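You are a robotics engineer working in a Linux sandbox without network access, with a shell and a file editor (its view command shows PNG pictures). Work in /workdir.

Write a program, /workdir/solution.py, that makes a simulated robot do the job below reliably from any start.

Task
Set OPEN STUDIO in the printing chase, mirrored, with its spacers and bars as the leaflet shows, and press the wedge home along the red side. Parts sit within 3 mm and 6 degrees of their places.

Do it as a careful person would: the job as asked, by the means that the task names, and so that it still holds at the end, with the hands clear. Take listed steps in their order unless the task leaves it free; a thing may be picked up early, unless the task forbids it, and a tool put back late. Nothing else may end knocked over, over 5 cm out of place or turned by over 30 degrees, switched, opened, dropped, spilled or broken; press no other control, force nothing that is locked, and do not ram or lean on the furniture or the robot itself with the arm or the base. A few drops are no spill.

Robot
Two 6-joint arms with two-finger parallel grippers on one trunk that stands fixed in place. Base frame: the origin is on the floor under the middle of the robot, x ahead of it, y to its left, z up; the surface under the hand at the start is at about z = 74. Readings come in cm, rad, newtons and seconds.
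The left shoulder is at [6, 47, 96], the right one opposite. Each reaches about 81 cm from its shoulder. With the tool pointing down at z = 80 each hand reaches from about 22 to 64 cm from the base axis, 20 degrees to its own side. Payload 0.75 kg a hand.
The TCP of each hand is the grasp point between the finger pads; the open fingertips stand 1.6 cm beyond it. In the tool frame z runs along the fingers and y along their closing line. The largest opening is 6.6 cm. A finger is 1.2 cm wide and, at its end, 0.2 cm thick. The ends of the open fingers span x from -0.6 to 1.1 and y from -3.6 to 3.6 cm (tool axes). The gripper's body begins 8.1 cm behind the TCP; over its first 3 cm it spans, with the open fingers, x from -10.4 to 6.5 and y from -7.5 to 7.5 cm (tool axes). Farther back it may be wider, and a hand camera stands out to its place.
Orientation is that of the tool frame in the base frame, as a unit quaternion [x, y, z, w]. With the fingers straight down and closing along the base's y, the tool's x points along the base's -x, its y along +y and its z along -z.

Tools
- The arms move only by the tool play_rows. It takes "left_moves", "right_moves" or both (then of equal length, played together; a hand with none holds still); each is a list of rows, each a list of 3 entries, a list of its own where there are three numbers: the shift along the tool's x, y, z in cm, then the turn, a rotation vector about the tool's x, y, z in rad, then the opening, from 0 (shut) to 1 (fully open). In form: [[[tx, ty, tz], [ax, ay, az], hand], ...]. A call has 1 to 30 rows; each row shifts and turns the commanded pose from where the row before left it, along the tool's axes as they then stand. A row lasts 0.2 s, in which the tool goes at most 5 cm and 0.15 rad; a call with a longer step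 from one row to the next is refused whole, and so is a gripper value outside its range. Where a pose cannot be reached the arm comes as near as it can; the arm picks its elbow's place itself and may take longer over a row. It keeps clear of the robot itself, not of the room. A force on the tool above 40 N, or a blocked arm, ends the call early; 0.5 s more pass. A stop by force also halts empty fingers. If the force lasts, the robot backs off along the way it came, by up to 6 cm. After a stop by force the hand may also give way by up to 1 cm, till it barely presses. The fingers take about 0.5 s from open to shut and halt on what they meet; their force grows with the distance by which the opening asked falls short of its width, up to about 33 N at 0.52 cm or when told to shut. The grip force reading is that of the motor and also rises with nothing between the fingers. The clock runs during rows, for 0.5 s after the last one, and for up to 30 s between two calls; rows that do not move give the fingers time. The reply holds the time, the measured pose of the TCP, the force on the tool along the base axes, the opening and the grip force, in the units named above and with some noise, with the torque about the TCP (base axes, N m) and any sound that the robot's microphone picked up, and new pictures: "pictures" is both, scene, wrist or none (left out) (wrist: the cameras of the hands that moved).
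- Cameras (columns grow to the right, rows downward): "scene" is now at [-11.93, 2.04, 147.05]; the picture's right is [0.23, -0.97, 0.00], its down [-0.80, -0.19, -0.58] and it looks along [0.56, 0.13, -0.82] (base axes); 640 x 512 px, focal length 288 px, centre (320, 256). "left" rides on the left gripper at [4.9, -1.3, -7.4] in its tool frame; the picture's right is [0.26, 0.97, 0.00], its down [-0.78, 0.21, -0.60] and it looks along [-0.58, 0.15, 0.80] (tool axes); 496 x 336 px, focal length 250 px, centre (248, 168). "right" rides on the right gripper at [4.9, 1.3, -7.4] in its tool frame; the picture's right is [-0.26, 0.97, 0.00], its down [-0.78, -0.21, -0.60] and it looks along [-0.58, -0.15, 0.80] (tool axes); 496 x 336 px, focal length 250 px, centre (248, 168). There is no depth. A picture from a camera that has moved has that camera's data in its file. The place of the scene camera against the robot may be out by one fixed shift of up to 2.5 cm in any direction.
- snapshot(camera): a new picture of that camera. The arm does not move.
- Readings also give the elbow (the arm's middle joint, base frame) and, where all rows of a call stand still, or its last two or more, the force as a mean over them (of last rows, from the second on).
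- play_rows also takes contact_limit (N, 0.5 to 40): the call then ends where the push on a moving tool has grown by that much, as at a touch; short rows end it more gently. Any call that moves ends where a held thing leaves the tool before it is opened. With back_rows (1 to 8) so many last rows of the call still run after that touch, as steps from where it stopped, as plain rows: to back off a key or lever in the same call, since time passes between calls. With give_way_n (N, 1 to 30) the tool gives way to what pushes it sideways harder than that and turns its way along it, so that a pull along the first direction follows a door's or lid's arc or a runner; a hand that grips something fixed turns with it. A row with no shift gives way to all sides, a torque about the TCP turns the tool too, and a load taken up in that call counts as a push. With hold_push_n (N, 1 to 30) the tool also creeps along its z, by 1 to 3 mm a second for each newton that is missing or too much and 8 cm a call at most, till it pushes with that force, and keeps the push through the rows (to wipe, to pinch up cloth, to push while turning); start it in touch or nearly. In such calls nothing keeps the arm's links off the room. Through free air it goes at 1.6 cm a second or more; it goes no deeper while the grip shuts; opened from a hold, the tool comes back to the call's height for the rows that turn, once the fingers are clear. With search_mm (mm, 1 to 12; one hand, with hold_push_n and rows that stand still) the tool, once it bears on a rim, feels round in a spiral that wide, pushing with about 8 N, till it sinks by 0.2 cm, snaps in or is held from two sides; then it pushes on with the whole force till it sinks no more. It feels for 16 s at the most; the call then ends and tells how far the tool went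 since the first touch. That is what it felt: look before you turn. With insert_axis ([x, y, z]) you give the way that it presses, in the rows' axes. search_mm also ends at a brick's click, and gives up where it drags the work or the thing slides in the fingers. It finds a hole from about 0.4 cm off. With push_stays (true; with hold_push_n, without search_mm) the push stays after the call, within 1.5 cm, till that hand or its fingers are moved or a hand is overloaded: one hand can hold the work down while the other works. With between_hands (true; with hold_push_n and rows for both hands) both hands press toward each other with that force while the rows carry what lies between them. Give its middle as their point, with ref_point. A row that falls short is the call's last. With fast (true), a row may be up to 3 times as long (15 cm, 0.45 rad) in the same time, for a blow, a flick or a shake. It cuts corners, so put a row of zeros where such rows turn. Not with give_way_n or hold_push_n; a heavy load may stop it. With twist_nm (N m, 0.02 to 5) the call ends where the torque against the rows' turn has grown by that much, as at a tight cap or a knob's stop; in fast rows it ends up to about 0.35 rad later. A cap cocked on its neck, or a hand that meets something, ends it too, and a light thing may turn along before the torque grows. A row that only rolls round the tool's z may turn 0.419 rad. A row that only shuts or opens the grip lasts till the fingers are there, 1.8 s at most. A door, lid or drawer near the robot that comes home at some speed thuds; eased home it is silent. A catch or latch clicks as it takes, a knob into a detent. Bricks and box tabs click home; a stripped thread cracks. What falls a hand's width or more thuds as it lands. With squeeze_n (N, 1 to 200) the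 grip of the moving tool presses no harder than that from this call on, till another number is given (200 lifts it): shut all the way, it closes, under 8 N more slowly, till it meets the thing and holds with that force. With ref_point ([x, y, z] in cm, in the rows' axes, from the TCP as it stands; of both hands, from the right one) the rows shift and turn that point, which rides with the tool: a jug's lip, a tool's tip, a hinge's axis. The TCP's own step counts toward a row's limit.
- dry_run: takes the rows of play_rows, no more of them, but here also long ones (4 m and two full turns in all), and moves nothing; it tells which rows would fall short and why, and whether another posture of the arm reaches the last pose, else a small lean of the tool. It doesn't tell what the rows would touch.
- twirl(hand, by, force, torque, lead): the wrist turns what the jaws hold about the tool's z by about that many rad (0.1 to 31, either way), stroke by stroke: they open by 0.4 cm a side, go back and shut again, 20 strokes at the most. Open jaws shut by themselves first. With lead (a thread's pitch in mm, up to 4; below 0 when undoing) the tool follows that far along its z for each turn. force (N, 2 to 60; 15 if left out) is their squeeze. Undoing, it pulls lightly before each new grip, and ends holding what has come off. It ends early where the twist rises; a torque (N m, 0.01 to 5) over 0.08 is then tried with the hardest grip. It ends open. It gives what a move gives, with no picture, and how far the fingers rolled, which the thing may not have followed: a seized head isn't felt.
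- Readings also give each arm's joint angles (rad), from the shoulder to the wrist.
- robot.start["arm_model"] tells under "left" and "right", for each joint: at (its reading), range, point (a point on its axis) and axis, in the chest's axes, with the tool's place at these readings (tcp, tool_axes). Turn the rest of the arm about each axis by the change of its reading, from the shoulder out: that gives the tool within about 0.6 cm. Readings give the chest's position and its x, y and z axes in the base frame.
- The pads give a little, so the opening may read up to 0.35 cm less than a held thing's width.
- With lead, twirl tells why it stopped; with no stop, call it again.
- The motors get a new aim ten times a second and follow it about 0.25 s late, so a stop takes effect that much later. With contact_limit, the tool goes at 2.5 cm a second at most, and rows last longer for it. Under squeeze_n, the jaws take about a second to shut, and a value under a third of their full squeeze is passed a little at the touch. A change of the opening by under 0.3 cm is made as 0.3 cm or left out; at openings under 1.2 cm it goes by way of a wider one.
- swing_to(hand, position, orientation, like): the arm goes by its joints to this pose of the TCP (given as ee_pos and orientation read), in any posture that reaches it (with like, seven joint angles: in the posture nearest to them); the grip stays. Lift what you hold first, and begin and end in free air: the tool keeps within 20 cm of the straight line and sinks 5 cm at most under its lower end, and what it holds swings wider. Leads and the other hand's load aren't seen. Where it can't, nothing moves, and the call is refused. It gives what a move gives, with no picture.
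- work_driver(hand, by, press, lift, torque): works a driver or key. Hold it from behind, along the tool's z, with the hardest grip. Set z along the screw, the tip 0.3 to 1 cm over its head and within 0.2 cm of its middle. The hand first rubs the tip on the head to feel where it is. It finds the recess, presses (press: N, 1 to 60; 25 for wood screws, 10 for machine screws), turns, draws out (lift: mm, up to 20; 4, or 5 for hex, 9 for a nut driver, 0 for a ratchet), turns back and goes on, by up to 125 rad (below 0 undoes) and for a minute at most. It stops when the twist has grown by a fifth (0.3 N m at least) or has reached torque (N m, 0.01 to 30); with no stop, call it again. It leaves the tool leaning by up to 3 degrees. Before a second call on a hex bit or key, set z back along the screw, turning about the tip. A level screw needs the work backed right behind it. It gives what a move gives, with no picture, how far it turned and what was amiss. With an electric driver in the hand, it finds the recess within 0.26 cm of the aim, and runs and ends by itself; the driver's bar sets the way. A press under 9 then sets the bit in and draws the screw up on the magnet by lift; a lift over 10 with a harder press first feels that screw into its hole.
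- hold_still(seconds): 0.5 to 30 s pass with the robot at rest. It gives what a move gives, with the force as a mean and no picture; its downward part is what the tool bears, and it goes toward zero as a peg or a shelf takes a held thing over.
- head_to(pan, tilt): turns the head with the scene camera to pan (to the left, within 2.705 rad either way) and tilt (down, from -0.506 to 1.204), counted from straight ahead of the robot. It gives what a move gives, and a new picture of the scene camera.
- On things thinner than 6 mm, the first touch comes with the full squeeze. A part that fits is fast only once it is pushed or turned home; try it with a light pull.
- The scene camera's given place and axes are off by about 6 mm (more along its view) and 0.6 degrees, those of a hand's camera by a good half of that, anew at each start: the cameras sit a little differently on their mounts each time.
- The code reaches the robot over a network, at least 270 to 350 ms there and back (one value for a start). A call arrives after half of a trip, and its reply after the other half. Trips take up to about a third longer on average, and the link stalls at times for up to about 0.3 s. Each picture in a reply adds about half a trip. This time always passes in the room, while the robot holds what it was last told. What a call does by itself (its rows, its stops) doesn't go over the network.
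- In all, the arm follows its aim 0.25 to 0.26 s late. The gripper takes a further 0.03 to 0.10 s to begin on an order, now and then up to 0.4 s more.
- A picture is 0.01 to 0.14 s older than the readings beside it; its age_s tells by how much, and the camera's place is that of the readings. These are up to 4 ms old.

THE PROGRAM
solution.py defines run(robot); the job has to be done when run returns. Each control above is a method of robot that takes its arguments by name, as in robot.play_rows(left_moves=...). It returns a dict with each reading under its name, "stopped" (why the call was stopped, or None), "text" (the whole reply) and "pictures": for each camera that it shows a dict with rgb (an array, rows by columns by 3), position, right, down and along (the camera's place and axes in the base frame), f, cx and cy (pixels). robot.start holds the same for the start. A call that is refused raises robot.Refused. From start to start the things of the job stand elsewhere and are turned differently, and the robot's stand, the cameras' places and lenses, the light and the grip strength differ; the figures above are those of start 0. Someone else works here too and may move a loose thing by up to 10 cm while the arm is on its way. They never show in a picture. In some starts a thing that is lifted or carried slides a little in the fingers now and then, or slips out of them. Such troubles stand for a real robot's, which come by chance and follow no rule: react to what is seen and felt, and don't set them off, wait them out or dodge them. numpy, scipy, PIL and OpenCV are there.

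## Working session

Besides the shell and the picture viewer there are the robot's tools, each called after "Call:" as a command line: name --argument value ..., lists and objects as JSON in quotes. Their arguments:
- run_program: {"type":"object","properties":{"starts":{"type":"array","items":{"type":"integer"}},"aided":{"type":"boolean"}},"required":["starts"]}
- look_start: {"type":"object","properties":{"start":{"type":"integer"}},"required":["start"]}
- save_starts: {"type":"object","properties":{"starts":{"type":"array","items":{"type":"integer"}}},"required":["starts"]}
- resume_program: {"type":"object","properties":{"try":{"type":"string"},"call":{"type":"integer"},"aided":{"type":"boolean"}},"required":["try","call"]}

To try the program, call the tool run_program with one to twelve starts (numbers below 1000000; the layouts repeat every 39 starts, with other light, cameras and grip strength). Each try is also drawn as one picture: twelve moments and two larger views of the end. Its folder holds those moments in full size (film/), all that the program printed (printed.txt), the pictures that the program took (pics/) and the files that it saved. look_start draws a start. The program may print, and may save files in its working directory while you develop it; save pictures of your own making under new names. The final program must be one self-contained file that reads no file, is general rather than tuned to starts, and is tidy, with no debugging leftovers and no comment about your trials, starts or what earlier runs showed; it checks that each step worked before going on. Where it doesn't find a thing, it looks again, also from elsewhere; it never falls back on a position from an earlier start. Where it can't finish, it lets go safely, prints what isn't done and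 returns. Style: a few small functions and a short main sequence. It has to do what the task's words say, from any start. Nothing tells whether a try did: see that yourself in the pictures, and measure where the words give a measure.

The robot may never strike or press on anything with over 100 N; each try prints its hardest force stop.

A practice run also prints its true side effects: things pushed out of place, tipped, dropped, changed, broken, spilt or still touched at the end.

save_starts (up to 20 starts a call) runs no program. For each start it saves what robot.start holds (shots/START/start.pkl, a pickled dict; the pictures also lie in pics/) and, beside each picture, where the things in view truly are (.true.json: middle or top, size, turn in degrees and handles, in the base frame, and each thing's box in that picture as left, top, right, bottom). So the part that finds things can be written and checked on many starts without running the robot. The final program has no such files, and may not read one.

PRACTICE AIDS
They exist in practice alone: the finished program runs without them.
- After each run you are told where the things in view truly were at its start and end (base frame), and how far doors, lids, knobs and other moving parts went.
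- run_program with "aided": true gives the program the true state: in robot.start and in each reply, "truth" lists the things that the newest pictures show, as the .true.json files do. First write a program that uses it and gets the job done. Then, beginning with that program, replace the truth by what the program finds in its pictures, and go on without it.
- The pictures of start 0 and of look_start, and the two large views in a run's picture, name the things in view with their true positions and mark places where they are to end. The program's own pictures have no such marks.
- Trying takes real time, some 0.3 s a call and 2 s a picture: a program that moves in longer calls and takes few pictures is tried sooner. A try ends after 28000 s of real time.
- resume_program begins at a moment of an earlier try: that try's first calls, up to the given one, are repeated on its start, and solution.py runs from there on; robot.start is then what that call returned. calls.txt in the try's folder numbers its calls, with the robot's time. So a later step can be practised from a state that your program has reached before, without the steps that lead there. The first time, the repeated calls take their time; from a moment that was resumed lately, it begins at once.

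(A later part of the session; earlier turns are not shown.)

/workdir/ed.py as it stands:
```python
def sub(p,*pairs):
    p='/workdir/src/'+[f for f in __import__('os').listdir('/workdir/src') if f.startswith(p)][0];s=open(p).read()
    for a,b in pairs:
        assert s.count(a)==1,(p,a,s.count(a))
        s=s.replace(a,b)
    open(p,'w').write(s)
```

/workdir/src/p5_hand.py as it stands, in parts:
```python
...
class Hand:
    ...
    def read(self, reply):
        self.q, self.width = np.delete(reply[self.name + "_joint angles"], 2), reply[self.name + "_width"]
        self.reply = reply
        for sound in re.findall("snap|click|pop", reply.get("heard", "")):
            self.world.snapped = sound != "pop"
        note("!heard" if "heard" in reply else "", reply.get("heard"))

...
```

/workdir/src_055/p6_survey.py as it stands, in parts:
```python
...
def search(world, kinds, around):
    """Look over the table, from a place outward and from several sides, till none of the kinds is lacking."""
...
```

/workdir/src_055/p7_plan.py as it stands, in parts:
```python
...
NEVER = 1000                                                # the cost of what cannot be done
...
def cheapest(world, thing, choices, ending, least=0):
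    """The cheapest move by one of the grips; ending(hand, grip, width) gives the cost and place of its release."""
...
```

```bash
cd /workdir && grep -n -B8 -A14 '!gauge spacer#[0-9]* 1.79' runs/056*/log.txt | cut -c1-220; grep -n '!gauge' runs/056*/log.txt | cut -c1-100
```

```text
runs/056_start296/log.txt-980- 298 found spacer [s0.55 n22 (48.13,1.53,76.67 y173.3 t4.5)] 0.78
runs/056_start296/log.txt-981- 298 absorb spacer#21 [s0.55 n22 (48.13,1.53,76.67 y173.3 t4.5)] 0.78 0.04
runs/056_start296/log.txt-982- 298 found spacer [s0.33 n40 (21.35,-2.38,76.47 y106.1 t114.5)] 0.65
runs/056_start296/log.txt-983- 303 absorb spacer#16 [s0.91 n82 (23.78,-11.70,74.72 y22.4 t0.6)] 0.96 0.84
runs/056_start296/log.txt-984- 303 track spacer#16 [s0.91 n82 (23.78,-11.70,74.72 y22.4 t0.6)] 0.96 1.00
runs/056_start296/log.txt-985- 305 settled 0.12
runs/056_start296/log.txt-986- 311 settled 0.02
runs/056_start296/log.txt-987- 312 take spacer#16 1.80 1.79 (0.31,0.10,1.85 y89.9 t169.1)
runs/056_start296/log.txt:988: 314 !gauge spacer#16 1.79 1.80 1.79
runs/056_start296/log.txt-989- 316 !stage spacer#16 (23.75,-11.69,74.85 y22.3 t0.0) right 0.50 (25.00,-4.19,74.95 y22.3 t0.0)
runs/056_start296/log.txt-990- 318 absorb wedge#20 [s0.84 n116 (32.64,-7.88,74.83 y94.2 t89.5)] 0.92 5.28
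runs/056_start296/log.txt-991- 318 track wedge#20 [s0.84 n116 (32.64,-7.88,74.83 y94.2 t89.5)] 0.92 1.00
runs/056_start296/log.txt-992- 318 absorb spacer#16 [s0.77 n67 (23.66,-11.70,74.91 y21.9 t10.2)] 0.89 4.13
runs/056_start296/log.txt-993- 318 track spacer#16 [s0.77 n67 (23.66,-11.70,74.91 y21.9 t10.2)] 0.89 1.00
runs/056_start296/log.txt-994- 318 absorb bar board#15 [s0.91 n39 (42.56,-6.46,74.32 y89.1 t0.0)] 0.84 0.40
runs/056_start296/log.txt-995- 318 track bar board#15 [s0.91 n39 (42.56,-6.46,74.32 y89.1 t0.0)] 0.84 0.38
runs/056_start296/log.txt-996- 320 settled 0.10
runs/056_start296/log.txt-997- 325 settled 0.10
runs/056_start296/log.txt-998- 326 take spacer#16 3.40 3.30 (0.28,-0.04,1.85 y180.0 t164.8)
runs/056_start296/log.txt-999- 329 load spacer#16 [s0.97 n66 (25.08,-4.07,78.27 y22.2 t5.7)] [-0.24  0.02  0.14 -0.02 -0.09 -0.01]
runs/056_start296/log.txt-1000- 329 absorb wedge#20 [s0.86 n54 (32.70,-7.80,74.74 y94.3 t89.7)] 0.93 2.85
runs/056_start296/log.txt-1001- 329 track wedge#20 [s0.86 n54 (32.70,-7.80,74.74 y94.3 t89.7)] 0.93 0.75
runs/056_start296/log.txt-1002- 329 absorb bar board#15 [s0.92 n29 (42.52,-6.59,74.37 y89.1 t0.1)] 0.90 1.22
runs/056_start285/log.txt:422:  94 !gauge spacer#20 1.68 1.80 1.68
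runs/056_start285/log.txt:721: 249 !gauge spacer#19 1.59 1.80 1.59
runs/056_start285/log.txt:768: 280 !gauge spacer#19 1.69 1.80 1.70
runs/056_start289/log.txt:540: 124 !gauge spacer#16 1.68 1.80 1.68
runs/056_start289/log.txt:552: 139 !gauge spacer#20 1.58 1.80 1.58
runs/056_start289/log.txt:902: 292 !gauge spacer#20 1.68 1.80 1.68
runs/056_start296/log.txt:552: 111 !gauge spacer#19 1.66 1.80 1.66
runs/056_start296/log.txt:898: 260 !gauge spacer#16 1.66 1.80 1.66
runs/056_start296/log.txt:939: 289 !gauge spacer#16 1.70 1.80 1.70
runs/056_start296/log.txt:988: 314 !gauge spacer#16 1.79 1.80 1.79
runs/056_start296/log.txt:1019: 345 !gauge spacer#16 1.66 1.80 1.66
runs/056_start297/log.txt:454: 116 !gauge spacer#16 1.68 1.80 1.68
runs/056_start297/log.txt:784: 298 !gauge spacer#20 1.68 1.80 1.68
runs/056_start298/log.txt:533: 117 !gauge spacer#16 1.69 1.80 1.69
runs/056_start298/log.txt:866: 248 !gauge spacer#20 1.67 1.80 1.67
runs/056_start298/log.txt:925: 274 !gauge spacer#20 1.67 1.80 1.67
runs/056_start298/log.txt:1028: 336 !gauge spacer#20 1.69 1.80 1.69
runs/056_start299/log.txt:438:  96 !gauge spacer#20 1.69 1.80 1.69
runs/056_start299/log.txt:815: 229 !gauge spacer#16 1.59 1.80 1.59
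runs/056_start299/log.txt:855: 259 !gauge spacer#16 1.69 1.80 1.69
runs/056_start300/log.txt:469: 103 !gauge spacer#19 1.68 1.80 1.68
runs/056_start300/log.txt:1000: 277 !gauge spacer#20 1.68 1.80 1.68
runs/056_start301/log.txt:507: 101 !gauge spacer#19 1.68 1.80 1.70
runs/056_start301/log.txt:523: 112 !gauge spacer#16 1.68 1.80 1.68
runs/056_start302/log.txt:381:  89 !gauge spacer#17 1.69 1.80 1.69
runs/056_start302/log.txt:421: 113 !gauge spacer#17 1.69 1.80 1.69
runs/056_start302/log.txt:722: 257 !gauge spacer#16 1.68 1.80 1.68
runs/056_start302/log.txt:776: 286 !gauge spacer#16 1.68 1.80 1.68
runs/056_start303/log.txt:527: 113 !gauge spacer#17 1.69 1.80 1.69
runs/056_start303/log.txt:892: 243 !gauge spacer#16 1.69 1.80 1.69
runs/056_start304/log.txt:526: 124 !gauge spacer#19 1.69 1.80 1.67
runs/056_start304/log.txt:810: 262 !gauge spacer#16 1.69 1.80 1.69
runs/056_start304/log.txt:869: 290 !gauge spacer#16 1.69 1.80 1.69
runs/056_start305/log.txt:385:  88 !gauge spacer#19 1.68 1.80 1.68
runs/056_start305/log.txt:712: 246 !gauge spacer#16 1.68 1.80 1.68
runs/056_start305/log.txt:745: 271 !gauge spacer#16 1.68 1.80 1.68
```

```bash
cd /workdir && export OMP_NUM_THREADS=1 && python3 - <<'E'
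import glob,re,collections,numpy as np
for d in sorted(glob.glob('runs/056*')):
    try: L=open(d+'/log.txt').read().split('\n')
    except: continue
    idx=[i for i,l in enumerate(L) if '!pressed' in l]
    if not idx: continue
    S=[l for l in L[idx[-1]:] if ' shove ' in l]
    if not S: continue
    V=[]
    for l in S:
        a=re.findall(r'\[([^\]]*)\]',l)
        V.append([float(x) for s in a for x in s.replace(',',' ').split()])
    V=np.array(V)
    n=sum('!chase' in l for l in L[idx[-1]:]);cut=sum('cut short' in l for l in L[idx[-1]:])
    print(d[5:],n,cut,'fx max %.1f'%V[:,0].max(),'dz %.2f..%.2f'%(V[:,5].min(),V[:,5].max()),'Fz %.1f..%.1f'%(V[:,8].min(),V[:,8].max()))
E
cat src/p7_plan.py
```

```text
056_start285 2 0 fx max 9.6 dz 0.01..0.52 Fz 1.2..3.9
056_start289 2 0 fx max 9.3 dz -0.30..0.31 Fz 1.9..9.4
056_start296 2 0 fx max 6.7 dz 0.19..0.40 Fz 2.6..3.9
056_start297 2 0 fx max 9.2 dz -0.14..0.40 Fz 1.2..5.0
056_start298 2 0 fx max 9.8 dz -0.13..0.44 Fz 0.8..5.3
056_start299 2 0 fx max 9.4 dz -0.18..0.49 Fz 1.9..5.0
056_start300 2 0 fx max 9.8 dz -0.24..0.43 Fz 1.5..10.5
056_start301 2 0 fx max 8.4 dz 0.31..0.48 Fz 2.3..10.2
056_start302 2 0 fx max 9.5 dz -0.32..0.34 Fz 1.4..5.7
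056_start303 2 0 fx max 10.4 dz -0.28..0.55 Fz 0.5..5.1
056_start304 2 0 fx max 9.7 dz -0.29..0.69 Fz 1.5..4.0
056_start305 2 0 fx max 9.6 dz -0.18..0.28 Fz 1.7..10.5


# ---------------------------------------------------------------- planning grips and moves

GRIP_DEPTH = dict(spacer=0.6, bar=0.6, wedge=0.9, I=0.72)   # of the fingertips under the top; other letters: 0.85
HOVER = 3.5                                                 # height over a grip from which a hand looks at it
NEVER = 1000                                                # the cost of what cannot be done


@dataclass
class Move:
    hand: Hand
    grip: np.ndarray        # pose of the hand in the thing's frame
    width: float
    opening: float
    target: np.ndarray      # where the thing is let go
    cost: float


def upright_frame(pose, closing):
    """Axes of a thing renamed so that z points up and y is its given closing axis."""
    up = np.abs(pose[2, :3]).argmax()
    frame, y, z = np.eye(4), np.eye(3)[closing], np.eye(3)[up] * np.sign(pose[2, up])
    frame[:3, :3] = np.c_[np.cross(y, z), y, z]
    return frame


def grip_choices(kind, pose, square=False, shallow=False):
    """Poses of the hand in the frame of a thing that lies as given, with the width and cost of each.

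    Square grips close exactly along the thing's y and lean little; the others also serve at the edge of reach.
    """
    shape, choices = SHAPES[kind], []
    for closing in (1,) if square else range(3):
        if closing == np.abs(pose[2, :3]).argmax() or shape.half[closing] > 2:
            continue
        frame = upright_frame(pose, closing)
        length, width, top = shape.half @ np.abs(frame[:3, :3])
        offsets = np.linspace(-1, 1, 5) * 4.5 if length > 4 else np.linspace(-1, 1, 3) * max(length - 0.7, 0.2)
        pitches, rolls, skews = range(-8, 9), np.arctan(np.linspace(-0.33, 0.33, 5) / width), (-0.25, 0, 0.25)
        leans = (range(-4, 5), (0,), (0,)) if square else (pitches, rolls, skews)
        offset, pitch, roll, skew, flip, rise = grid(offsets, *leans, (0, np.pi), (0, 0.3, 0.45)[:1 + 2 * shallow]).T
        height = np.minimum(max(top - GRIP_DEPTH.get(kind, 0.85), 0.7 - top) + rise, top - 0.3)
        tips = shift(np.outer(offset, X) + np.outer(height, Z))
        tools = turn(Z, skew) @ turn(Y, pitch * rad(7.5)) @ turn(X, roll) @ turn(Z, flip) @ DOWN
        costs = 0.05 * pitch ** 2 + 12 * np.abs(roll) * width + 10 * np.abs(skew) + 0.6 * np.abs(offset) / offsets[-1]
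        choices.append((frame @ tips @ tools @ FROM_TIPS, np.full(len(costs), 2 * width), costs + 4 * rise))
    return [np.concatenate(column) for column in zip(*choices)]


def reach_cost(hand, poses):
    """Nothing for poses well within an arm's reach, more near its limits, and NEVER beyond them or at the trunk."""
    joints = hand.joints_for(poses)
    slack = np.minimum(joints - JOINT_MIN, JOINT_MAX - joints).min(-1)
    at_trunk = norm(np.maximum(apply(poses, HAND_CORNERS) - ROBOT_BODY.boxes[0, 1], 0), axis=-1).min(-1) < 2.4
    return np.where((slack > 0.02) & ~at_trunk, 1.5 * np.maximum(1 - slack / 0.25, 0), NEVER)


def approach(pose, grip, heights):
    """Poses of the hand at heights over a grip, along the thing's own upward axis."""
    return pose @ shift(np.outer(heights, upright_frame(pose, 0)[:3, 2])) @ grip


def way_in(hand, thing, grip, width):
    """The cost of how tightly the fingers pass to a grip and shut past its neighbours, and the best opening."""
    poses, ways = approach(thing.pose, grip, (0, 1, 2, HOVER)), []
    for spare in (2.6, 1.7, 1.1, 0.7):
        ways.append((hand.clearance(poses, hand_balls(width + spare)).min(), width + spare))
        if not 0.1 - spare / 2 < ways[-1][0] < spare / 3:
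            break
    gap, opening = max(ways)
    if gap <= 0.15:
        return NEVER, opening
    beside = hand.clearance(poses[:1], hand_balls(width - 0.8), [thing])[0]
    return 8 * max(0.6 - gap, 0) + 8 * max(0.3 - beside, 0), opening


def lift_needed(hand, thing, pose, width, gap=0.1):
    """How far over its seat a thing must be let go for the fingers to clear the chase and what is in it."""
    lifts = np.arange(0.1, 1.5 if thing.kind == "bar" else 1, 0.05)
    poses = shift(np.outer(lifts, Z)) @ pose
    clear = np.all([hand.clearance(poses, hand_balls(width + more), [thing]) > least
                    for more, least in ((0.3, gap), (0.7, gap + 0.05))], 0)
    return lifts[clear.argmax()] if clear.any() else NEVER


def cheapest(world, thing, choices, ending, least=0):
    """The cheapest move by one of the grips; ending(hand, grip, width) gives the cost and place of its release."""
    grips, widths, costs = choices
    for failure in thing.failures:
        costs = costs + 3 * np.exp(-3 * ((thing.pose @ grips - failure)[:, :3, :3] ** 2).sum((1, 2)))
    options = [(cost, hand, grip, width) for hand in world.hands if not hand.held
               for cost, grip, width in zip(costs + reach_cost(hand, thing.pose @ grips), grips, widths)]
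    best = Move(None, None, 0, 0, None, NEVER)
    for cost, hand, grip, width in sorted(options, key=FIRST)[:1500]:
        if cost + least >= best.cost:
            break
        tightness, opening = way_in(hand, thing, grip, width)
        if cost + tightness + least < best.cost:
            release, target = ending(hand, grip, width)
            best = min(best, Move(hand, grip, width, opening, target, cost + tightness + release), key=BY_COST)
    return best


def seats_for(kind, seat):
    return [target for target in seat @ SHAPES[kind].alike if target[2, 2] > 0.5]


def plan_seating(world, thing, seat):
    """The best single move that takes a thing to its seat in the chase."""
    def ending(hand, grip, width):
        cost, target = min(((2 * reach_cost(hand, target @ grip), target) for target in seats_for(thing.kind, seat)),
                           key=FIRST)
        return cost + (3 * lift_needed(hand, thing, target @ grip, width) if cost < NEVER else 0), target
    if not thing.upright:
        return Move(None, None, 0, 0, None, NEVER)
    return cheapest(world, thing, grip_choices(thing.kind, thing.pose, True, world.in_chase(thing)), ending)


def free_spots(world, thing, orientation):
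    """Poses in which a thing can be put down on the bare table, well clear of the others and of the chase's way."""
    shape, home = thing.shape, world.home[:3, 3]
    places = grid(np.arange(max(home[0] - 22, 25), home[0] + 4, 3.5), home[1] + np.arange(-42, 43, 3.5), (TABLE,))
    poses = (shift(places + Z * shape.height(orientation))[:, None] @ turn(Z, rad(np.arange(0, 360, 45)))
             @ orientation).reshape(-1, 4, 4)
    points = apply(poses, grid(np.linspace(-1, 1, 2 + int(shape.half[0])), (-1, 1), (-1, 1)) * shape.half)
    solids = Solids(world.placed(thing) + [(SHAPES["chase"], work_place(world)), (ROBOT_BODY, UPRIGHT)])
    gaps = np.array([solids.distance(outline * (1, 1, 0) + (TABLE + 0.4) * Z).min() for outline in points])
    return poses[(gaps > 2.8) & (points[..., 0].min(1) > home[0] - 24.5)]


def work_place(world):
    """Where the chase is filled: drawn toward the robot, so that the hands reach it upright."""
    return shift(-np.clip(world.home[0, 3] - 37, 0, 17) * X) @ world.home


def seating_costs(world, thing, poses, seat):
    """Cost of the move to its seat for a thing in each of these poses, going by reach alone.

    A thing on its side is the easier to set upright the more it faces the robot.
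    """
    kind, alike = thing.kind, thing.shape.alike
    poses = poses @ alike[(poses[0] @ alike)[:, 2, 2].argmax()]
    best = 40 + poses[:, :3, 2] @ (3, 0, -15) + 0.2 * norm(poses[:, :2, 3] - seat[:2, 3], axis=1)
    for hand, target in itertools.product(world.hands, seats_for(kind, seat) * int(poses[0, 2, 2] > 0.9)):
        grips, _, costs = grip_choices(kind, poses[0], square=True)
        costs = costs + 2 * reach_cost(hand, target @ grips)
        for k in np.argsort(costs)[:6]:
            best = np.minimum(best, costs[k] + reach_cost(hand, poses @ grips[k]))
    return best


def staging_targets(world, thing, seat):
    """Poses in which a thing may be put down, and what each leaves to be done.

    A small thing on its side is rolled nearly a quarter turn between a grip and a release that lean opposite ways;
    a wedge on its head is tipped till it lies down.
    """
    level = shift(-thing.position) @ levelled(thing.pose)
    wedge = thing.kind == "wedge"
    rolled = level[2, 2] < -0.7 if wedge else thing.shape.radius < 4 and not thing.upright
    spins = [0 * Z] + [axis for axis in np.r_[np.eye(3), -np.eye(3)] if rolled and abs(level[2, :3] @ axis) < 0.5]
    targets, later = [], []
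    for spin in spins:
        spots = free_spots(world, thing, level @ turn(spin, np.pi / 2))
        if len(spots):
            costs = handover_costs if wedge and abs(spots[0, 2, 1]) > 0.7 else seating_costs
            targets += list(spots @ turn(spin, -0.7 if wedge else -0.2))
            later += list(costs(world, thing, spots, seat))
    if not targets:
        raise Trouble("no free place on the table")
    targets = np.array(targets)
    targets[:, 2, 3] = TABLE + thing.shape.height(targets) + 0.1
    distances = norm(targets[:, :3, 3] - thing.position, axis=1)
    return targets, later + 0.03 * distances + 3 * thing.staged * (distances < 5)


def plan_staging(world, thing, seat):
    """The best move that puts a thing down where, and turned as, it is easier to take to its seat."""
    targets, later = staging_targets(world, thing, seat)

    def ending(hand, grip, width):
        costs = np.where((targets @ grip)[:, 2, 2] < -0.62, later, NEVER)
        near = np.argsort(costs)[:300]
        costs = costs[near] + reach_cost(hand, targets[near] @ grip)
        for k in np.argsort(costs)[:5]:
            poses = shift(np.outer((0, HOVER), Z)) @ targets[near[k]] @ grip
            if hand.clearance(poses, hand_balls(width + 1), [thing]).min() > 0.15:
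                return costs[k], targets[near[k]]
        return NEVER, None
    choices = grip_choices(thing.kind, thing.pose, shallow=world.in_chase(thing))
    return cheapest(world, thing, choices, ending, later.min() + 0.5)


def handover_ending(world, wedge, pose, seat):
    """Cost and place, by the grip, of holding a lying wedge out half raised for the other hand to take by its top."""
    level = shift(-pose[:3, 3]) @ levelled(pose)
    raised = max(level @ turn(X, rad([-55, 55])), key=lambda pose: pose[2, 2])
    places = grid((28, 33, 38, 43), world.chase.position[1] + np.array([-26, -21, -16, 16, 21]), (TABLE + 4.5,))
    targets = (shift(places)[:, None] @ turn(Z, rad(np.arange(0, 360, 15))) @ raised).reshape(-1, 4, 4)
    takes, _, leans = grip_choices("wedge", UPRIGHT, square=True)
    later = {}
    for hand in world.hands:
        seating = np.min([reach_cost(hand, target @ takes) for target in seats_for("wedge", seat)], 0)
        later[hand.other] = (leans + 2 * seating + reach_cost(hand, targets[:, None] @ takes)
                             + NEVER * (targets[:, 1, 2:3] * hand.side > -0.35))

    def ending(hand, grip, _):
        apart = (takes[:, 0, 3] - grip[0, 3]) * np.sign(grip[0, 3]) < -5.5
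        apart &= (takes[:, 0, 2] - grip[0, 2]) * np.sign(grip[0, 3]) > -0.15
        costs = (later[hand][:, apart].min(1, initial=NEVER) + reach_cost(hand, targets @ grip)
                 + 0.03 * norm(targets[:, :3, 3] - wedge.position, axis=1))
        for k in np.argsort(costs)[:min(16, (costs < NEVER).sum())]:
            take = takes[apart][later[hand][k, apart].argmin()]
            ways = (approach(targets[k], grip, [0]), grip), (approach(targets[k], take, (0, HOVER)), take)
            if all(hand.clearance(poses, hand.balls(OPENING, (wedge.shape, inv(tool))), [wedge]).min() > 1.4
                   for poses, tool in ways):
                return costs[k], targets[k]
        return NEVER, None
    return ending


def end_grips(pose):
    """The grips by which a lying wedge leaves room for a second hand."""
    grips, widths, costs = grip_choices("wedge", pose)
    return grips, widths, costs + NEVER * (np.abs(grips[:, 0, 3]) < 3)


def plan_handover(world, wedge, seat):
    """The best move that holds a wedge out for the other hand, if it lies on its side."""
    if abs(wedge.pose[2, 1]) < 0.7:
        return Move(None, None, 0, 0, None, NEVER)
    return cheapest(world, wedge, end_grips(wedge.pose), handover_ending(world, wedge, wedge.pose, seat), 1.5)


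def handover_costs(world, wedge, poses, seat):
    """Cost of the handover for a wedge that lies in each of these poses, going by reach with some to spare."""
    ending, (grips, _, costs) = handover_ending(world, wedge, poses[0], seat), end_grips(poses[0])
    around = shift([(-2, 0, 0), (1, 0, 0)])[:, None] @ poses
    return np.min([costs[k] + min(ending(hand, grips[k], 0)[0], 30) + reach_cost(hand, around @ grips[k]).max(0)
                   for hand in world.hands for k in np.argsort(costs)[:12]], 0)


def plan_push(world, path, opening, facing=UPRIGHT, steady=False, touched=None, lean_cost=0.05):
    """Cost, hand and its poses in the chase's frame, for the best way to take the fingertips along a path.

    A steady hand keeps one lean all along.
    """
    inside, ways = [touched] if touched else [thing for thing in world.things if thing.placed] + [world.chase], []
    pitches = np.arange(-4, 5)
    for hand, flip in itertools.product(world.hands, (UPRIGHT, HALF_TURN)):
        choices = path[:, None] @ facing @ turn(Y, pitches * rad(7.5)) @ flip @ DOWN @ FROM_TIPS
        costs = reach_cost(hand, world.chase.pose @ choices) + lean_cost * pitches ** 2
        costs = np.maximum(costs, costs.max(0) * steady)
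        poses = choices[np.arange(len(path)), costs.argmin(1)]
        blocked = hand.clearance(world.chase.pose @ poses, hand_balls(opening), inside).min() < 0.1
        ways.append((costs.min(1).max() - 0.5 * hand.out + NEVER * blocked, hand, poses))
    return min(ways, key=FIRST)


def roomier_place(world, thing):
    """The short shift that slides a thing most freely away from what is round it."""
    ways = [length * np.array([np.cos(angle), np.sin(angle), 0])
            for length in (1, 1.7, 2.5) for angle in heading(world.chase.pose) + rad(np.arange(0, 360, 22.5))]
    outline = apply(thing.pose, grid(*[np.linspace(-0.97, 0.97, 5)] * 3) * thing.shape.half)
    outline[:, 2], solids = outline[:, 2].min() + 1, Solids(world.placed(thing))

    def room(way):
        gaps = [solids.distance(outline + share * way) for share in (0.3, 0.6, 1)]
        return np.minimum(gaps[-1], 1).mean() + 10 * np.minimum(gaps, 0).mean()
    return max(ways, key=room)


def layout():
    """Kind and pose in the chase of each part, in the order of setting: each row from the right."""
    parts, far = [], INNER[1]
    for row in (("spacer", *"OPEN", "spacer"), ("bar",), tuple("STUDIO"), ("bar",), ("wedge",)):
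        right = INNER[0] - 0.15 * (len(row) == 1)
        for kind in row:
            half = SHAPES[kind].half
            parts.append((kind, shift(right - half[0], far - half[1], FLOOR + half[2])))
            right -= 2 * half[0]
        far -= 2 * half[1]
    return parts
```

```bash
cd /workdir && export OMP_NUM_THREADS=1 && python3 - <<'E'
import glob,re,collections,numpy as np
n=0
for d in sorted(glob.glob('runs/04[2-9]*')+glob.glob('runs/05*')):
    try: L=open(d+'/log.txt').read().split('\n')
    except: continue
    for i,l in enumerate(L):
        if '!gauge' in l:
            t=[x for x in L[max(0,i-3):i] if ' take spacer' in x]
            if not t: continue
            m=re.search(r'([\d.]+) ([\d.]+) \(.*y(-?[\d.]+) t([\d.]+)\)',t[-1]);w,y,ti=float(m[2]),float(m[3]),float(m[4])
            n+=1
            off=abs((ti+3.75)%7.5-3.75)
            if off>1.6 or abs(abs(y)-90)>1.2 or w>1.77:
                prev=[x for x in L[:i] if '!stage spacer' in x or '!gauge' in x or '!set' in x][-1:]
                nxt=[x for x in L[i+1:] if '!stage spacer' in x or '!gauge' in x or '!set' in x][:1]
                print(d[5:],t[-1][:70],'| prev',prev and prev[0][5:20],'| next',nxt and nxt[0][5:20])
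print(n)
E
```

```text
042_start36  257 take spacer#20 1.70 1.74 (0.19,0.08,1.89 y-0.7 t89.7) | prev !set N#14 left  | next !stage spacer#2
042_start5   93 take spacer#19 1.80 1.85 (0.41,-0.20,1.85 y90.0 t179.9) | prev [] | next !set spacer#19 
042_start5  303 take spacer#20 1.80 1.81 (0.39,-0.00,1.77 y89.7 t179.9) | prev !stage spacer#2 | next !set spacer#20 
043_start61  110 take spacer#16 1.80 1.79 (0.35,-0.07,2.01 y90.1 t169.6) | prev !gauge spacer#2 | next !set spacer#16 
043_start68  334 take spacer#17 1.80 1.78 (0.25,0.15,1.96 y90.0 t179.6) | prev !stage spacer#1 | next !set spacer#17 
045_start116  236 take spacer#20 1.70 1.74 (0.19,0.05,1.80 y98.7 t90.1) | prev !set N#14 left  | next !stage spacer#2
047_start139  102 take spacer#19 1.80 1.76 (0.28,-0.07,1.77 y-89.9 t169.5) | prev [] | next !set spacer#19 
047_start161   93 take spacer#16 1.80 1.85 (0.46,-0.11,1.71 y89.8 t179.9) | prev [] | next !set spacer#16 
047_start187  159 take spacer#16 1.80 1.85 (0.23,-0.26,1.76 y89.7 t172.1) | prev !gauge spacer#1 | next !set spacer#16 
047_start191   85 take spacer#16 1.80 1.78 (0.13,0.03,1.48 y90.3 t172.9) | prev [] | next !set spacer#16 
052_start213  301 take spacer#20 1.70 1.73 (0.35,-0.05,1.88 y16.0 t89.9) | prev !set N#12 left  | next !stage spacer#2
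052_start225  117 take spacer#16 1.80 1.78 (0.29,0.05,1.80 y90.1 t179.5) | prev [] | next !set spacer#16 
053_start236  257 take spacer#16 1.80 1.79 (0.47,0.01,1.71 y89.8 t179.8) | prev !set N#14 left  | next !stage spacer#1
053_start272  250 take spacer#16 1.80 1.76 (0.24,0.22,1.78 y-89.7 t169.9) | prev !set N#14 left  | next !stage spacer#1
053_start272  278 take spacer#16 1.80 1.83 (0.54,-0.01,1.85 y90.0 t179.5) | prev !stage spacer#1 | next !set spacer#16 
054_start273  253 take spacer#16 1.80 1.79 (0.31,-0.05,1.99 y90.0 t179.4) | prev !stage spacer#1 | next !set spacer#16 
054_start275  360 take spacer#16 1.80 1.79 (0.36,0.06,1.91 y89.9 t179.9) | prev !stage spacer#1 | next !set spacer#16 
054_start278   91 take spacer#16 1.80 1.88 (0.31,0.13,1.79 y90.1 t179.4) | prev [] | next !set spacer#16 
054_start279  262 take spacer#17 1.70 1.76 (0.17,-0.24,1.76 y-132.4 t89.3) | prev !set N#13 left  | next !set spacer#17 
054_start281  907 take spacer#19 1.80 1.78 (0.45,0.04,1.87 y89.9 t167.3) | prev !stage spacer#1 | next !set spacer#19 
055_start286  285 take spacer#20 1.80 1.90 (0.31,0.08,1.66 y89.9 t179.9) | prev !stage spacer#2 | next !set spacer#20 
055_start293  160 take spacer#21 1.80 1.80 (0.31,-0.03,1.93 y-89.7 t167.3) | prev !gauge spacer#2 | next !set spacer#21 
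055_start294  126 take spacer#20 1.80 1.81 (0.32,0.03,1.83 y90.0 t179.5) | prev [] | next !set spacer#20 
056_start296  287 take spacer#16 1.80 1.70 (0.18,0.00,1.94 y-90.1 t166.9) | prev !stage spacer#1 | next !gauge spacer#1
056_start296  312 take spacer#16 1.80 1.79 (0.31,0.10,1.85 y89.9 t169.1) | prev !gauge spacer#1 | next !stage spacer#1
385
```

```bash
cd /workdir && PYTHONPATH=. python3 - <<'E'
from ed import sub
sub('p8',('''    move = cheapest(world, spacer, (grips, widths, costs + NEVER * (widths > 2)), lambda *_: (0, None))
''','''    across = (widths < 2) & (np.abs(grips[:, :3, 1]).max(1) > 0.999)
    move = cheapest(world, spacer, (grips[across], widths[across], costs[across]), lambda *_: (0, None))
'''))
E
cat src/p1_geom.py | head -60; cat src/p4_world.py
```

```text
"""Set OPEN STUDIO in a printing chase with two arms and their hand cameras.

Lengths are in cm, angles in rad, and poses are 4x4 matrices in the base frame.  In the frame
of a part as it sits in the chase, x runs along the row, y away from the red side and z up.
"""
import contextlib
import functools
import itertools
import operator
import re
from dataclasses import dataclass

import cv2
import numpy as np
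from scipy.spatial.transform import Rotation

inv, norm, rad = np.linalg.inv, np.linalg.norm, np.radians
X, Y, Z = np.eye(3)
RANDOM = np.random.default_rng(0)
BY_COST, FIRST = operator.attrgetter("cost"), operator.itemgetter(0)


class Trouble(Exception):
    """A step did not work as planned."""


class NoWay(Trouble):
    """An arm has not moved, for want of a clear way."""


# ---------------------------------------------------------------- geometry

def shift(*offset):
    """Pose(s) of a pure shift, given as a vector, an array of vectors or three numbers."""
    offset = np.asarray(offset[0] if len(offset) == 1 else offset, float)
    pose = np.zeros(offset.shape[:-1] + (4, 4)) + np.eye(4)
    pose[..., :3, 3] = offset
    return pose


def turn(axis, angle=1.0):
    """Pose(s) of a pure turn by the rotation vector axis * angle."""
    vector = np.asarray(angle, float)[..., None] * axis
    pose = shift(np.zeros(vector.shape))
    pose[..., :3, :3] = Rotation.from_rotvec(vector.reshape(-1, 3)).as_matrix().reshape(vector.shape + (3,))
    return pose


def apply(pose, points):
    """Points carried by a pose, or by each of several poses."""
    points = np.asarray(points, float)
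    origin = pose[..., :3, 3] if points.ndim == 1 else pose[..., None, :3, 3]
    return points @ np.swapaxes(pose[..., :3, :3], -1, -2) + origin


def nudged(pose, twist):
    """The pose shifted by twist[:3] and turned about its own origin by twist[3:] (outer axes)."""
    result = turn(twist[..., 3:]) @ pose
    result[..., :3, 3] = pose[:3, 3] + twist[..., :3]
    return result


# ---------------------------------------------------------------- the world: arm errors and things in one filter

STOCK = dict.fromkeys(SHAPES, 1) | {"O": 2, "spacer": 2, "bar": 2}
SURE = 0.88                                                 # belief that leaves no doubt of what a thing is
SLOTS = 32                                                  # things that the filter has room for
LETTERS = tuple("OPENSTUDI")
PARTS = ("spacer", "bar", "wedge")
BOARDS = ("letter board", "bar board")
SCENERY = ("leaflet", *BOARDS)
FLAT_KINDS = ("chase", *SCENERY)
ARM_ERRORS = np.repeat([0.045, 0.01, 0.6, 0.01, 0.3, 0.012, 0.12, 0.005], [6, 4, 3, 3, 3, 3, 3, 3])
SLID = np.array([0.3, 0.3, 0.002, 0.0002, 0.0002, 0.05])    # deviations of a thing that was pushed on its base
TUMBLED = np.array([0.4, 0.4, 0.3, 0.15, 0.15, 0.15])       # and of one that may have tipped as well


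class Thing:
    def __init__(self, kind, pose, slot):
        self.kind, self.pose, self.slot = kind, pose, slot
        self.cells = slice(56 + 6 * slot, 62 + 6 * slot)
        self.flat = kind in FLAT_KINDS      # known to lie flat on what is under it
        self.seen = -1                      # number of the last picture that showed it
        self.misses = 0                     # pictures since then that should have shown it
        self.sightings = self.setbacks = 0
        self.rating = 0                     # the best belief that a picture gave it
        self.detail = 0                     # pixels a cm in the best picture that told what it is
        self.failures = []                  # poses of a hand that could not take it
        self.held = self.placed = self.inspected = self.gauged = self.staged = self.cramped = self.pressed = False

    @property
    def shape(self):
        return SHAPES[self.kind]

    @property
    def sure(self):
        confirmed = self.rating > SURE and not self.misses and (self.inspected or not self.fallen)
        return self.held or self.placed or self.kind == "leaflet" or confirmed

    @property
    def fallen(self):
        return self.shape.colour_at(self.pose) == "brown"

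    @property
    def upright(self):
        return self.pose[2, 2] > 0.75

    @property
    def position(self):
        return self.pose[:3, 3]


class World:
    """A Kalman filter over the errors of both arms (28 numbers each) and the poses of all things."""

    def __init__(self, robot):
        self.robot, self.errors, self.things, self.count = robot, np.zeros(56), [], 0
        self.covariance = np.diag(np.r_[ARM_ERRORS, ARM_ERRORS, np.zeros(6 * SLOTS)] ** 2)
        self.home = None                    # where the chase stood
        self.forme = []                     # the parts in the chase, in the order of setting
        self.snapped = False                # whether the wedge was heard to go home
        self.focus = None                   # the thing that was last to be moved
        self.hands = [Hand(self, name) for name in SIDES]

    @property
    def chase(self):
        return self.all("chase")[0]

    def lacks(self, kind):
        return len([thing for thing in self.all(kind) if thing.sure]) < STOCK[kind]

    def shown(self, kind):
        """Whether the last picture showed a thing of this kind."""
        return any(thing.seen == self.count for thing in self.all(kind))

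    def all(self, kind):
        """The things of a kind, the surest first."""
        things = [thing for thing in self.things if thing.kind == kind]
        return sorted(things, key=lambda thing: (thing.misses, not thing.sure, -thing.rating))

    def loose(self):
        """The parts that are still to be set."""
        return [thing for thing in self.things if thing.kind in LETTERS + PARTS and not thing.placed]

    def in_chase(self, thing):
        return (np.abs(apply(inv(self.chase.pose), thing.position)[:2]) < INNER + 1.5).all()

    def placed(self, *without):
        return [(thing.shape, thing.pose) for thing in self.things if thing not in without]

    def add(self, kind, pose, deviations):
        slot = min(set(range(len(self.things) + 1)) - {thing.slot for thing in self.things})
        self.things.append(Thing(kind, pose, slot))
        self.reset(self.things[-1], pose, deviations)
        return self.things[-1]

    def reset(self, thing, pose, deviations):
        """Start a thing afresh at a pose, with nothing that ties it to the rest of the state."""
        thing.pose = max(pose @ thing.shape.alike, key=lambda pose: round(pose[2, 2], 3))
        thing.flat, thing.gauged, thing.misses, thing.sightings = thing.kind in FLAT_KINDS, False, 0, 0
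        self.covariance[thing.cells] = self.covariance[:, thing.cells] = 0
        self.loosen(thing, deviations)

    def lodge(self, thing, seat):
        """A part has been put at about this pose in the chase, and shares the chase's uncertainty from now on."""
        chase, tie = self.chase, np.eye(len(self.covariance))
        poses = chase.pose @ seat @ thing.shape.alike
        thing.pose = min(poses, key=lambda pose: norm(twist_between(thing.pose, pose)[3:]))
        thing.flat, thing.placed, thing.misses = True, True, 0
        tie[thing.cells] = lever(thing.position - chase.position) @ tie[chase.cells]
        self.covariance = tie @ self.covariance @ tie.T
        self.loosen(thing, (0.2, 0.2, 0.04, 0.004, 0.004, 0.1 / thing.shape.radius))

    def loosen(self, thing, deviations):
        self.covariance[thing.cells, thing.cells] += np.diag(np.square(deviations))

    def slide_chase(self, pose, deviation):
        """The chase has been pushed to about this pose, with all that is in it."""
        chase, slopes = self.chase, np.zeros((len(self.covariance), 6))
        motion, deviations = pose @ inv(chase.pose), SLID * (1, 1, 0, 0, 0, 0.5) * deviation / 0.3
        for thing in self.things:
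            if thing is chase or thing.placed:
                thing.pose = motion @ thing.pose
                slopes[thing.cells] = lever(thing.position - pose[:3, 3]) * deviations
                self.loosen(thing, SLID * 0.3 * thing.placed)
        self.covariance += slopes @ slopes.T

    def correct(self, slopes, residual, noise):
        """One Kalman update."""
        gain = self.covariance @ slopes.T @ inv(slopes @ self.covariance @ slopes.T + noise)
        keep, step = np.eye(len(gain)) - gain @ slopes, gain @ residual
        self.covariance = keep @ self.covariance @ keep.T + gain @ noise @ gain.T
        self.errors += step[:56]
        for thing in self.things:
            thing.pose = nudged(thing.pose, step[thing.cells])

    def drift(self, hand, travel):
        """Let the part of an arm's error that no model explains change with the joints' travel."""
        cells, kept = slice(hand.cells.stop - 6, hand.cells.stop), np.exp(-travel - 0.01)
        self.errors[cells] *= kept
        self.covariance[cells] *= kept
        self.covariance[:, cells] *= kept
        self.covariance[cells, cells] += np.diag(ARM_ERRORS[-6:] ** 2) * (1 - kept ** 2)

    def view_slopes(self, hand, thing):
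        """How a thing's pose, as the hand's camera sees it, depends on the state; and its covariance."""
        slopes = np.zeros((6, len(self.covariance)))
        slopes[:, thing.cells] = np.eye(6)
        slopes[:, hand.cells] = -lever(thing.position - hand.pose[:3, 3]) @ hand.error_slopes()
        return slopes, slopes @ self.covariance @ slopes.T + 1e-9 * np.eye(6)

    def absorb(self, hand, picture, thing, match, rating):
        """Take a match into the filter.  A thing that is not where it was has been moved."""
        slopes, spread = self.view_slopes(hand, thing)
        noise = inv(match.weight + np.diag([0.1, 0.1, 0.1, 1, 1, 1]))
        pose = min(match.pose @ thing.shape.alike, key=lambda pose: norm(twist_between(thing.pose, pose)[3:]))
        residual = twist_between(thing.pose, pose) + noise @ match.pull
        noise = noise * np.interp(match.score, (0.5, 0.8), (9, 1)) + np.diag(np.repeat([0.02, 0.003], 3) ** 2)
        if thing.kind in SCENERY:       # their outlines are too often hidden to be trusted far
            noise = noise + np.diag([0.4, 0.4, 3, 0.3, 0.3, 0.03]) ** 2
        surprise = residual @ inv(spread + noise) @ residual
        if surprise > 25:
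            slide = np.abs(residual) * (SLID > 0.01)
            only_slid = residual @ inv(spread + noise + np.diag(slide ** 2)) @ residual < 25
            thing.flat &= thing.kind in FLAT_KINDS or only_slid
            self.loosen(thing, slide if thing.flat else np.abs(residual) + TUMBLED)
        note("absorb", thing, match, rating, surprise)
        self.correct(slopes, residual, noise)
        thing.seen, thing.misses, thing.sightings = self.count, 0, thing.sightings + 1
        thing.rating = max(thing.rating, rating)
        self.flatten(thing)
        picture.pose = hand.pose @ hand.mount

    def ground(self, position):
        """Height of what a part at this position would lie on."""
        for thing in self.things:
            inside = np.abs(apply(inv(thing.pose), position)[:2])
            if thing.kind == "chase" and (inside < INNER).all():
                return thing.position[2] + FLOOR
            if thing.kind in BOARDS and (inside < thing.shape.half[:2]).all():
                return TABLE + MAT_HEIGHT
        return TABLE

    def flatten(self, thing):
        """Once a thing is clearly lying flat, hold its height and tilt to that."""
        level = levelled(thing.pose)
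        level[2, 3] = self.ground(thing.position) + thing.shape.height(level)
        residual, slopes = twist_between(thing.pose, level)[2:5], np.eye(len(self.covariance))[thing.cells][2:5]
        spread = slopes @ self.covariance @ slopes.T + np.diag([0.06, 0.006, 0.006]) ** 2
        sure = thing.sightings > 1 and (spread.diagonal() < (0.04, 0.002, 0.002)).all()
        if sure and not thing.flat and residual @ inv(spread) @ residual < 9:
            self.correct(slopes, residual, np.diag([0.03, 0.002, 0.002]) ** 2)
            thing.flat = True

    def expected(self, hand, picture, thing):
        """Match of a known thing where it should be, with its belief and the share of it in view."""
        others, distance = self.placed(thing), norm(thing.position - picture.eye)
        in_view = picture.sees(apply(thing.pose, thing.shape.corners * 0.9), Solids(others)).mean()
        spread = self.view_slopes(hand, thing)[1]
        blur = np.sqrt(spread.diagonal() @ np.repeat([1, thing.shape.radius ** 2], 3)) * picture.focal / distance
        if blur > 30 + thing.shape.radius or (thing.shape.radius < 4 and (in_view < 0.3 or distance > 40)):
            return None, 0, 0
        match = fit(picture, thing.shape, thing.pose, spread, others, search=blur > 3)
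        if match.count < (45 if thing.kind == "chase" else 25 if thing.kind in BOARDS else 14):
            return None, 0, 0
        return match, belief(picture, thing.shape, match, others), in_view

    def track(self, hand, picture, thing):
        """Look for a known thing where it should be, then a little farther round."""
        (match, rating, in_view), others = self.expected(hand, picture, thing), self.placed(thing)
        if match is None:
            return
        if rating < 0.75 and in_view > 0.45 and thing.kind not in SCENERY:
            spread = self.view_slopes(hand, thing)[1] + np.diag((SLID * 1.5 if thing.flat else TUMBLED) ** 2)
            second = fit(picture, thing.shape, thing.pose, spread, others)
            better = belief(picture, thing.shape, second, others)
            if better > max(rating + 0.12, 0.7) and not (thing.placed and sticks_in(thing.shape, second.pose, others)):
                match, rating = second, better
        if thing.kind in ("bar", "wedge") and not thing.placed and in_view > 0.3 and 0.4 < match.score < 0.8:
            along = np.r_[2.5 * match.pose[:3, 0], 0, 0, 0]     # its sides fit however far it has slid lengthwise
            slid = fit(picture, thing.shape, match.pose, np.outer(along, along) + np.diag(0.3 * TUMBLED) ** 2, others)
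            if (better := belief(picture, thing.shape, slid, others)) > max(rating + 0.12, 0.8):
                match, rating = slid, better
        if thing.kind not in FLAT_KINDS and not thing.placed and rating > 0.3:
            match, rating = self.reread(picture, thing, match, rating)
        known = thing.rating > SURE and match.count > 30 and match.score > (0.62 if thing.kind == "chase" else 0.7)
        lost = thing.misses and thing in self.loose()
        twin = lost and sticks_in(thing.shape, match.pose, self.trusted(thing.kind))
        if not twin and (known or (rating > 0.62 and match.score > 0.5)):
            self.absorb(hand, picture, thing, match, rating)
        elif norm(thing.position - picture.eye) < 32 and thing.kind not in SCENERY:
            thing.misses += bool(in_view > 0.8 or (thing.placed and rating < 0))    # below 0: not its face
        note("track", thing, match, rating, in_view)

    def reread(self, picture, thing, match, rating):
        """Let the most detailed picture so far decide what a thing is and which way round it lies."""
        others = self.placed(thing)
        detail = detail_of(picture, thing.shape, match.pose, others)
        if detail > thing.detail:
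            better, kind, other = recognise(picture, thing.kind, match.pose, others, search=False)
            if better > 0.74:
                thing.detail = detail
                turned = min(norm(twist_between(match.pose, pose)[3:]) for pose in other.pose @ thing.shape.alike) > 1
                if kind != thing.kind or turned:
                    note("reread", thing, kind, other, rating, better, detail)
                    thing.kind = kind
                    self.reset(thing, other.pose, TUMBLED * 3)
                    return other, better
        return match, rating

    def examine(self, thing, first, second):
        """Tell from pictures from two sides whether a part in the chase lies flat or is perched on an edge."""
        shape, level, others = thing.shape, levelled(thing.pose), self.placed(thing)
        level[2, 3] = self.chase.position[2] + FLOOR + shape.height(level)

        def weigh(pose, lift, tilt):
            spread, matches = np.diag([0.25, 0.25, lift, tilt, tilt, 0.1 / shape.radius]) ** 2, []
            for picture in (first, second, first):
                matches.append(fit(picture, shape, pose, spread, others, search=len(matches) < 2))
                pose = matches[-1].pose
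                spread = inv(inv(spread) + matches[-1].weight) + np.diag(np.repeat([0.05, 0.005], 3)) ** 2
            scores, counts = np.array([(match.score, match.count) for match in matches[1:]]).T
            return np.average(scores, weights=np.clip(counts - 7, 0.01, 25)), pose
        sides = [(level[:3, axis] * sign, 2 * shape.half[axis]) for axis in (0, 1) for sign in (1, -1)]
        perches = [nudged(level, np.r_[rise / 2 * Z, np.cross(way, Z) * min(rise / length, 0.6)])
                   for way, length in sides for rise in (0.7, 1.3)]
        flat, _ = weigh(level, 0.06, 0.01)
        perched, pose = max((weigh(pose, 0.1, 0.1 / shape.radius) for pose in perches), key=FIRST)
        note("!examine", thing, flat, perched, twist_between(level, pose))
        if perched > flat + 0.1:
            self.reset(thing, pose, TUMBLED * 0.5)
        thing.misses = 2 * (max(flat, perched) < 0.62)

    def observe(self, hand, picture):
        """Track all known things in a picture, the best landmarks first."""
        def worth(thing):
            match, rating, _ = self.expected(hand, picture, thing)
            return min(rating, match.score) * match.count ** 0.15 if match and thing.kind not in SCENERY else 0
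        due = [thing for thing in (self.things if hand.oriented else self.all("chase"))
               if not thing.held and thing.seen < self.count]
        for thing in sorted(due, key=worth, reverse=True):
            self.track(hand, picture, thing)
        if sum(thing.placed and thing.seen == self.count for thing in self.things) > 1:
            self.chase.seen = self.count        # it also shows by the parts in it
        self.forget()

    def forget(self):
        """Drop the things that no longer show, and the doubtful finds of which enough are known."""
        surplus = [thing for kind in PARTS if not self.lacks(kind) for thing in self.all(kind)[STOCK[kind]:]]
        if not any(self.lacks(kind) for kind in LETTERS):
            surplus += [thing for thing in self.things if thing.fallen and not thing.sure]
        self.things = [thing for thing in self.things if thing.placed or thing.held or thing.kind == "chase"
                       or (thing.misses < 1 + 2 * (thing.rating > SURE) and thing not in surplus)]

    def doubt(self):
        """Count a setback against the part being worked on; after several it is forgotten, to be sought anew."""
        if self.focus in self.loose() and not any(hand.held for hand in self.hands):
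            self.focus.setbacks += 1
            if self.focus.setbacks > 2:
                self.things.remove(self.focus)

    def discover(self, hand, picture, spots):
        """Check spots against the picture, and take in the things that they turn out to be."""
        camera = picture.pose
        found = [recognise(picture, kind, pose, self.trusted(kind)) for _, kind, pose in spots
                 if not self.taken(picture, kind, pose)]
        for rating, kind, match in sorted(found, key=lambda result: -result[0]):
            match.pose = picture.pose @ inv(camera) @ match.pose
            plain = in_plain_view(picture, SHAPES[kind], match) and not self.taken(picture, kind, match.pose)
            note("found" if plain else "unfit", kind, match, rating)
            if plain and rating > (0.62 if kind in BOARDS else SURE if kind == "chase" else 0.74):
                self.adopt(hand, picture, kind, match, rating)
        self.forget()

    def trusted(self, kind):
        """Shapes and poses of the things that a new find of this kind must not clash with."""
        return [(thing.shape, thing.pose) for thing in self.things
                if thing.sure and not kind == thing.kind in FLAT_KINDS]

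    def taken(self, picture, kind, pose):
        """Whether a thing of this kind at this pose would stick in others, or is explained by them."""
        core, eye = apply(pose, grid(*[(-0.6, 0, 0.6)] * 3) * SHAPES[kind].half), picture.eye
        if kind in FLAT_KINDS:
            flat = [(thing.shape, thing.pose) for thing in self.things if kind != thing.kind in FLAT_KINDS]
            return (Solids(flat).distance(core) < 0.9).mean() > 0.1
        behind, others = eye + (core - eye) * (TABLE + 0.9 - eye[2]) / (core[:, 2:] - eye[2]), self.trusted(kind)
        return Solids(others).hide(eye, behind).mean() > 0.65 or sticks_in(SHAPES[kind], pose, others)

    def adopt(self, hand, picture, kind, match, rating):
        """A find takes the place of a doubtful thing there, or of a lost one of its kind, or is a new one."""
        pose, deviations, shape = match.pose, TUMBLED * 3, SHAPES[kind]
        if kind in FLAT_KINDS:
            pose, deviations = shift(*pose[:2, 3], TABLE + shape.half[2]) @ turn(Z, heading(pose)), SLID * 15
        if kind == "chase" and self.shown(kind):
            return
        rivals = [thing for thing in self.things if kind == thing.kind in BOARDS
                  or not (thing.sure or thing.kind in FLAT_KINDS or kind in FLAT_KINDS)
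                  and Solids([(shape, pose)]).distance(apply(thing.pose, thing.shape.corners * 0.4)).min() < 0.3]
        if any(thing.rating > rating and not thing.misses for thing in rivals):
            return
        self.things = [thing for thing in self.things if thing not in rivals]
        lost = [thing for thing in self.all(kind) if (thing.misses and not thing.sure) or kind in FLAT_KINDS]
        if not lost and len(self.things) == SLOTS:
            return
        thing = lost[-1] if lost else self.add(kind, pose, deviations)
        if kind == "chase" and self.forme:
            self.slide_chase(pose, 1.5)
        elif kind not in FLAT_KINDS or norm(twist_between(thing.pose, pose) * (1, 1, 1, 9, 9, 9)) > 6:
            thing.placed = thing.inspected = thing.staged = False
            thing.detail = detail_of(picture, shape, match.pose, self.placed(thing))
            self.reset(thing, pose, deviations)
        self.absorb(hand, picture, thing, match, rating)


def detail_of(picture, shape, pose, others):
    """Pixels a cm on a thing's top, or on a letter's face or foot; less if that is seen aslant or in part."""
    sight, up = picture.eye - pose[:3, 3], Z if shape.glyph is None else pose[:3, 2]
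    top = apply(pose, grid(*[(-0.9, 0, 0.9)] * 3) * shape.half)
    shown = picture.sees(top[np.argsort(-top[:, 2])[:9]], Solids(others)).mean()
    return picture.focal * abs(sight @ up) / (sight @ sight) * shown ** 2


def sticks_in(shape, pose, others):
    core = apply(pose, grid(*[(-0.6, 0, 0.6)] * 3) * shape.half)
    return (Solids(others).distance(core + 0.3 * Z) < 0).mean() > 0.15


def levelled(pose):
    """The pose turned by the least angle that stands one of its axes upright."""
    axis = pose[:3, np.abs(pose[2, :3]).argmax()]
    spin = np.cross(axis * np.sign(axis[2]), Z)
    return nudged(pose, np.r_[0, 0, 0, spin * np.arcsin(min(norm(spin), 1)) / (norm(spin) + 1e-12)])


def in_plain_view(picture, shape, match):
    """Whether a find lies on the table and enough of it shows to tell what it is."""
    foot = match.pose[2, 3] - shape.height(match.pose) - TABLE
    level = np.abs(match.pose[2, :3]).max() > (0.93 if shape.colour_at(match.pose) == "brown" else 0.75)
    shown = picture.sees(apply(match.pose, grid(*[(-0.9, 0, 0.9)] * 3) * shape.half), Solids([])).mean()
    return shown > (0.5 if shape.colour == "grey" else 0.7) and (shape.radius > 8 or (-1 < foot < 1.9 and level))
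```

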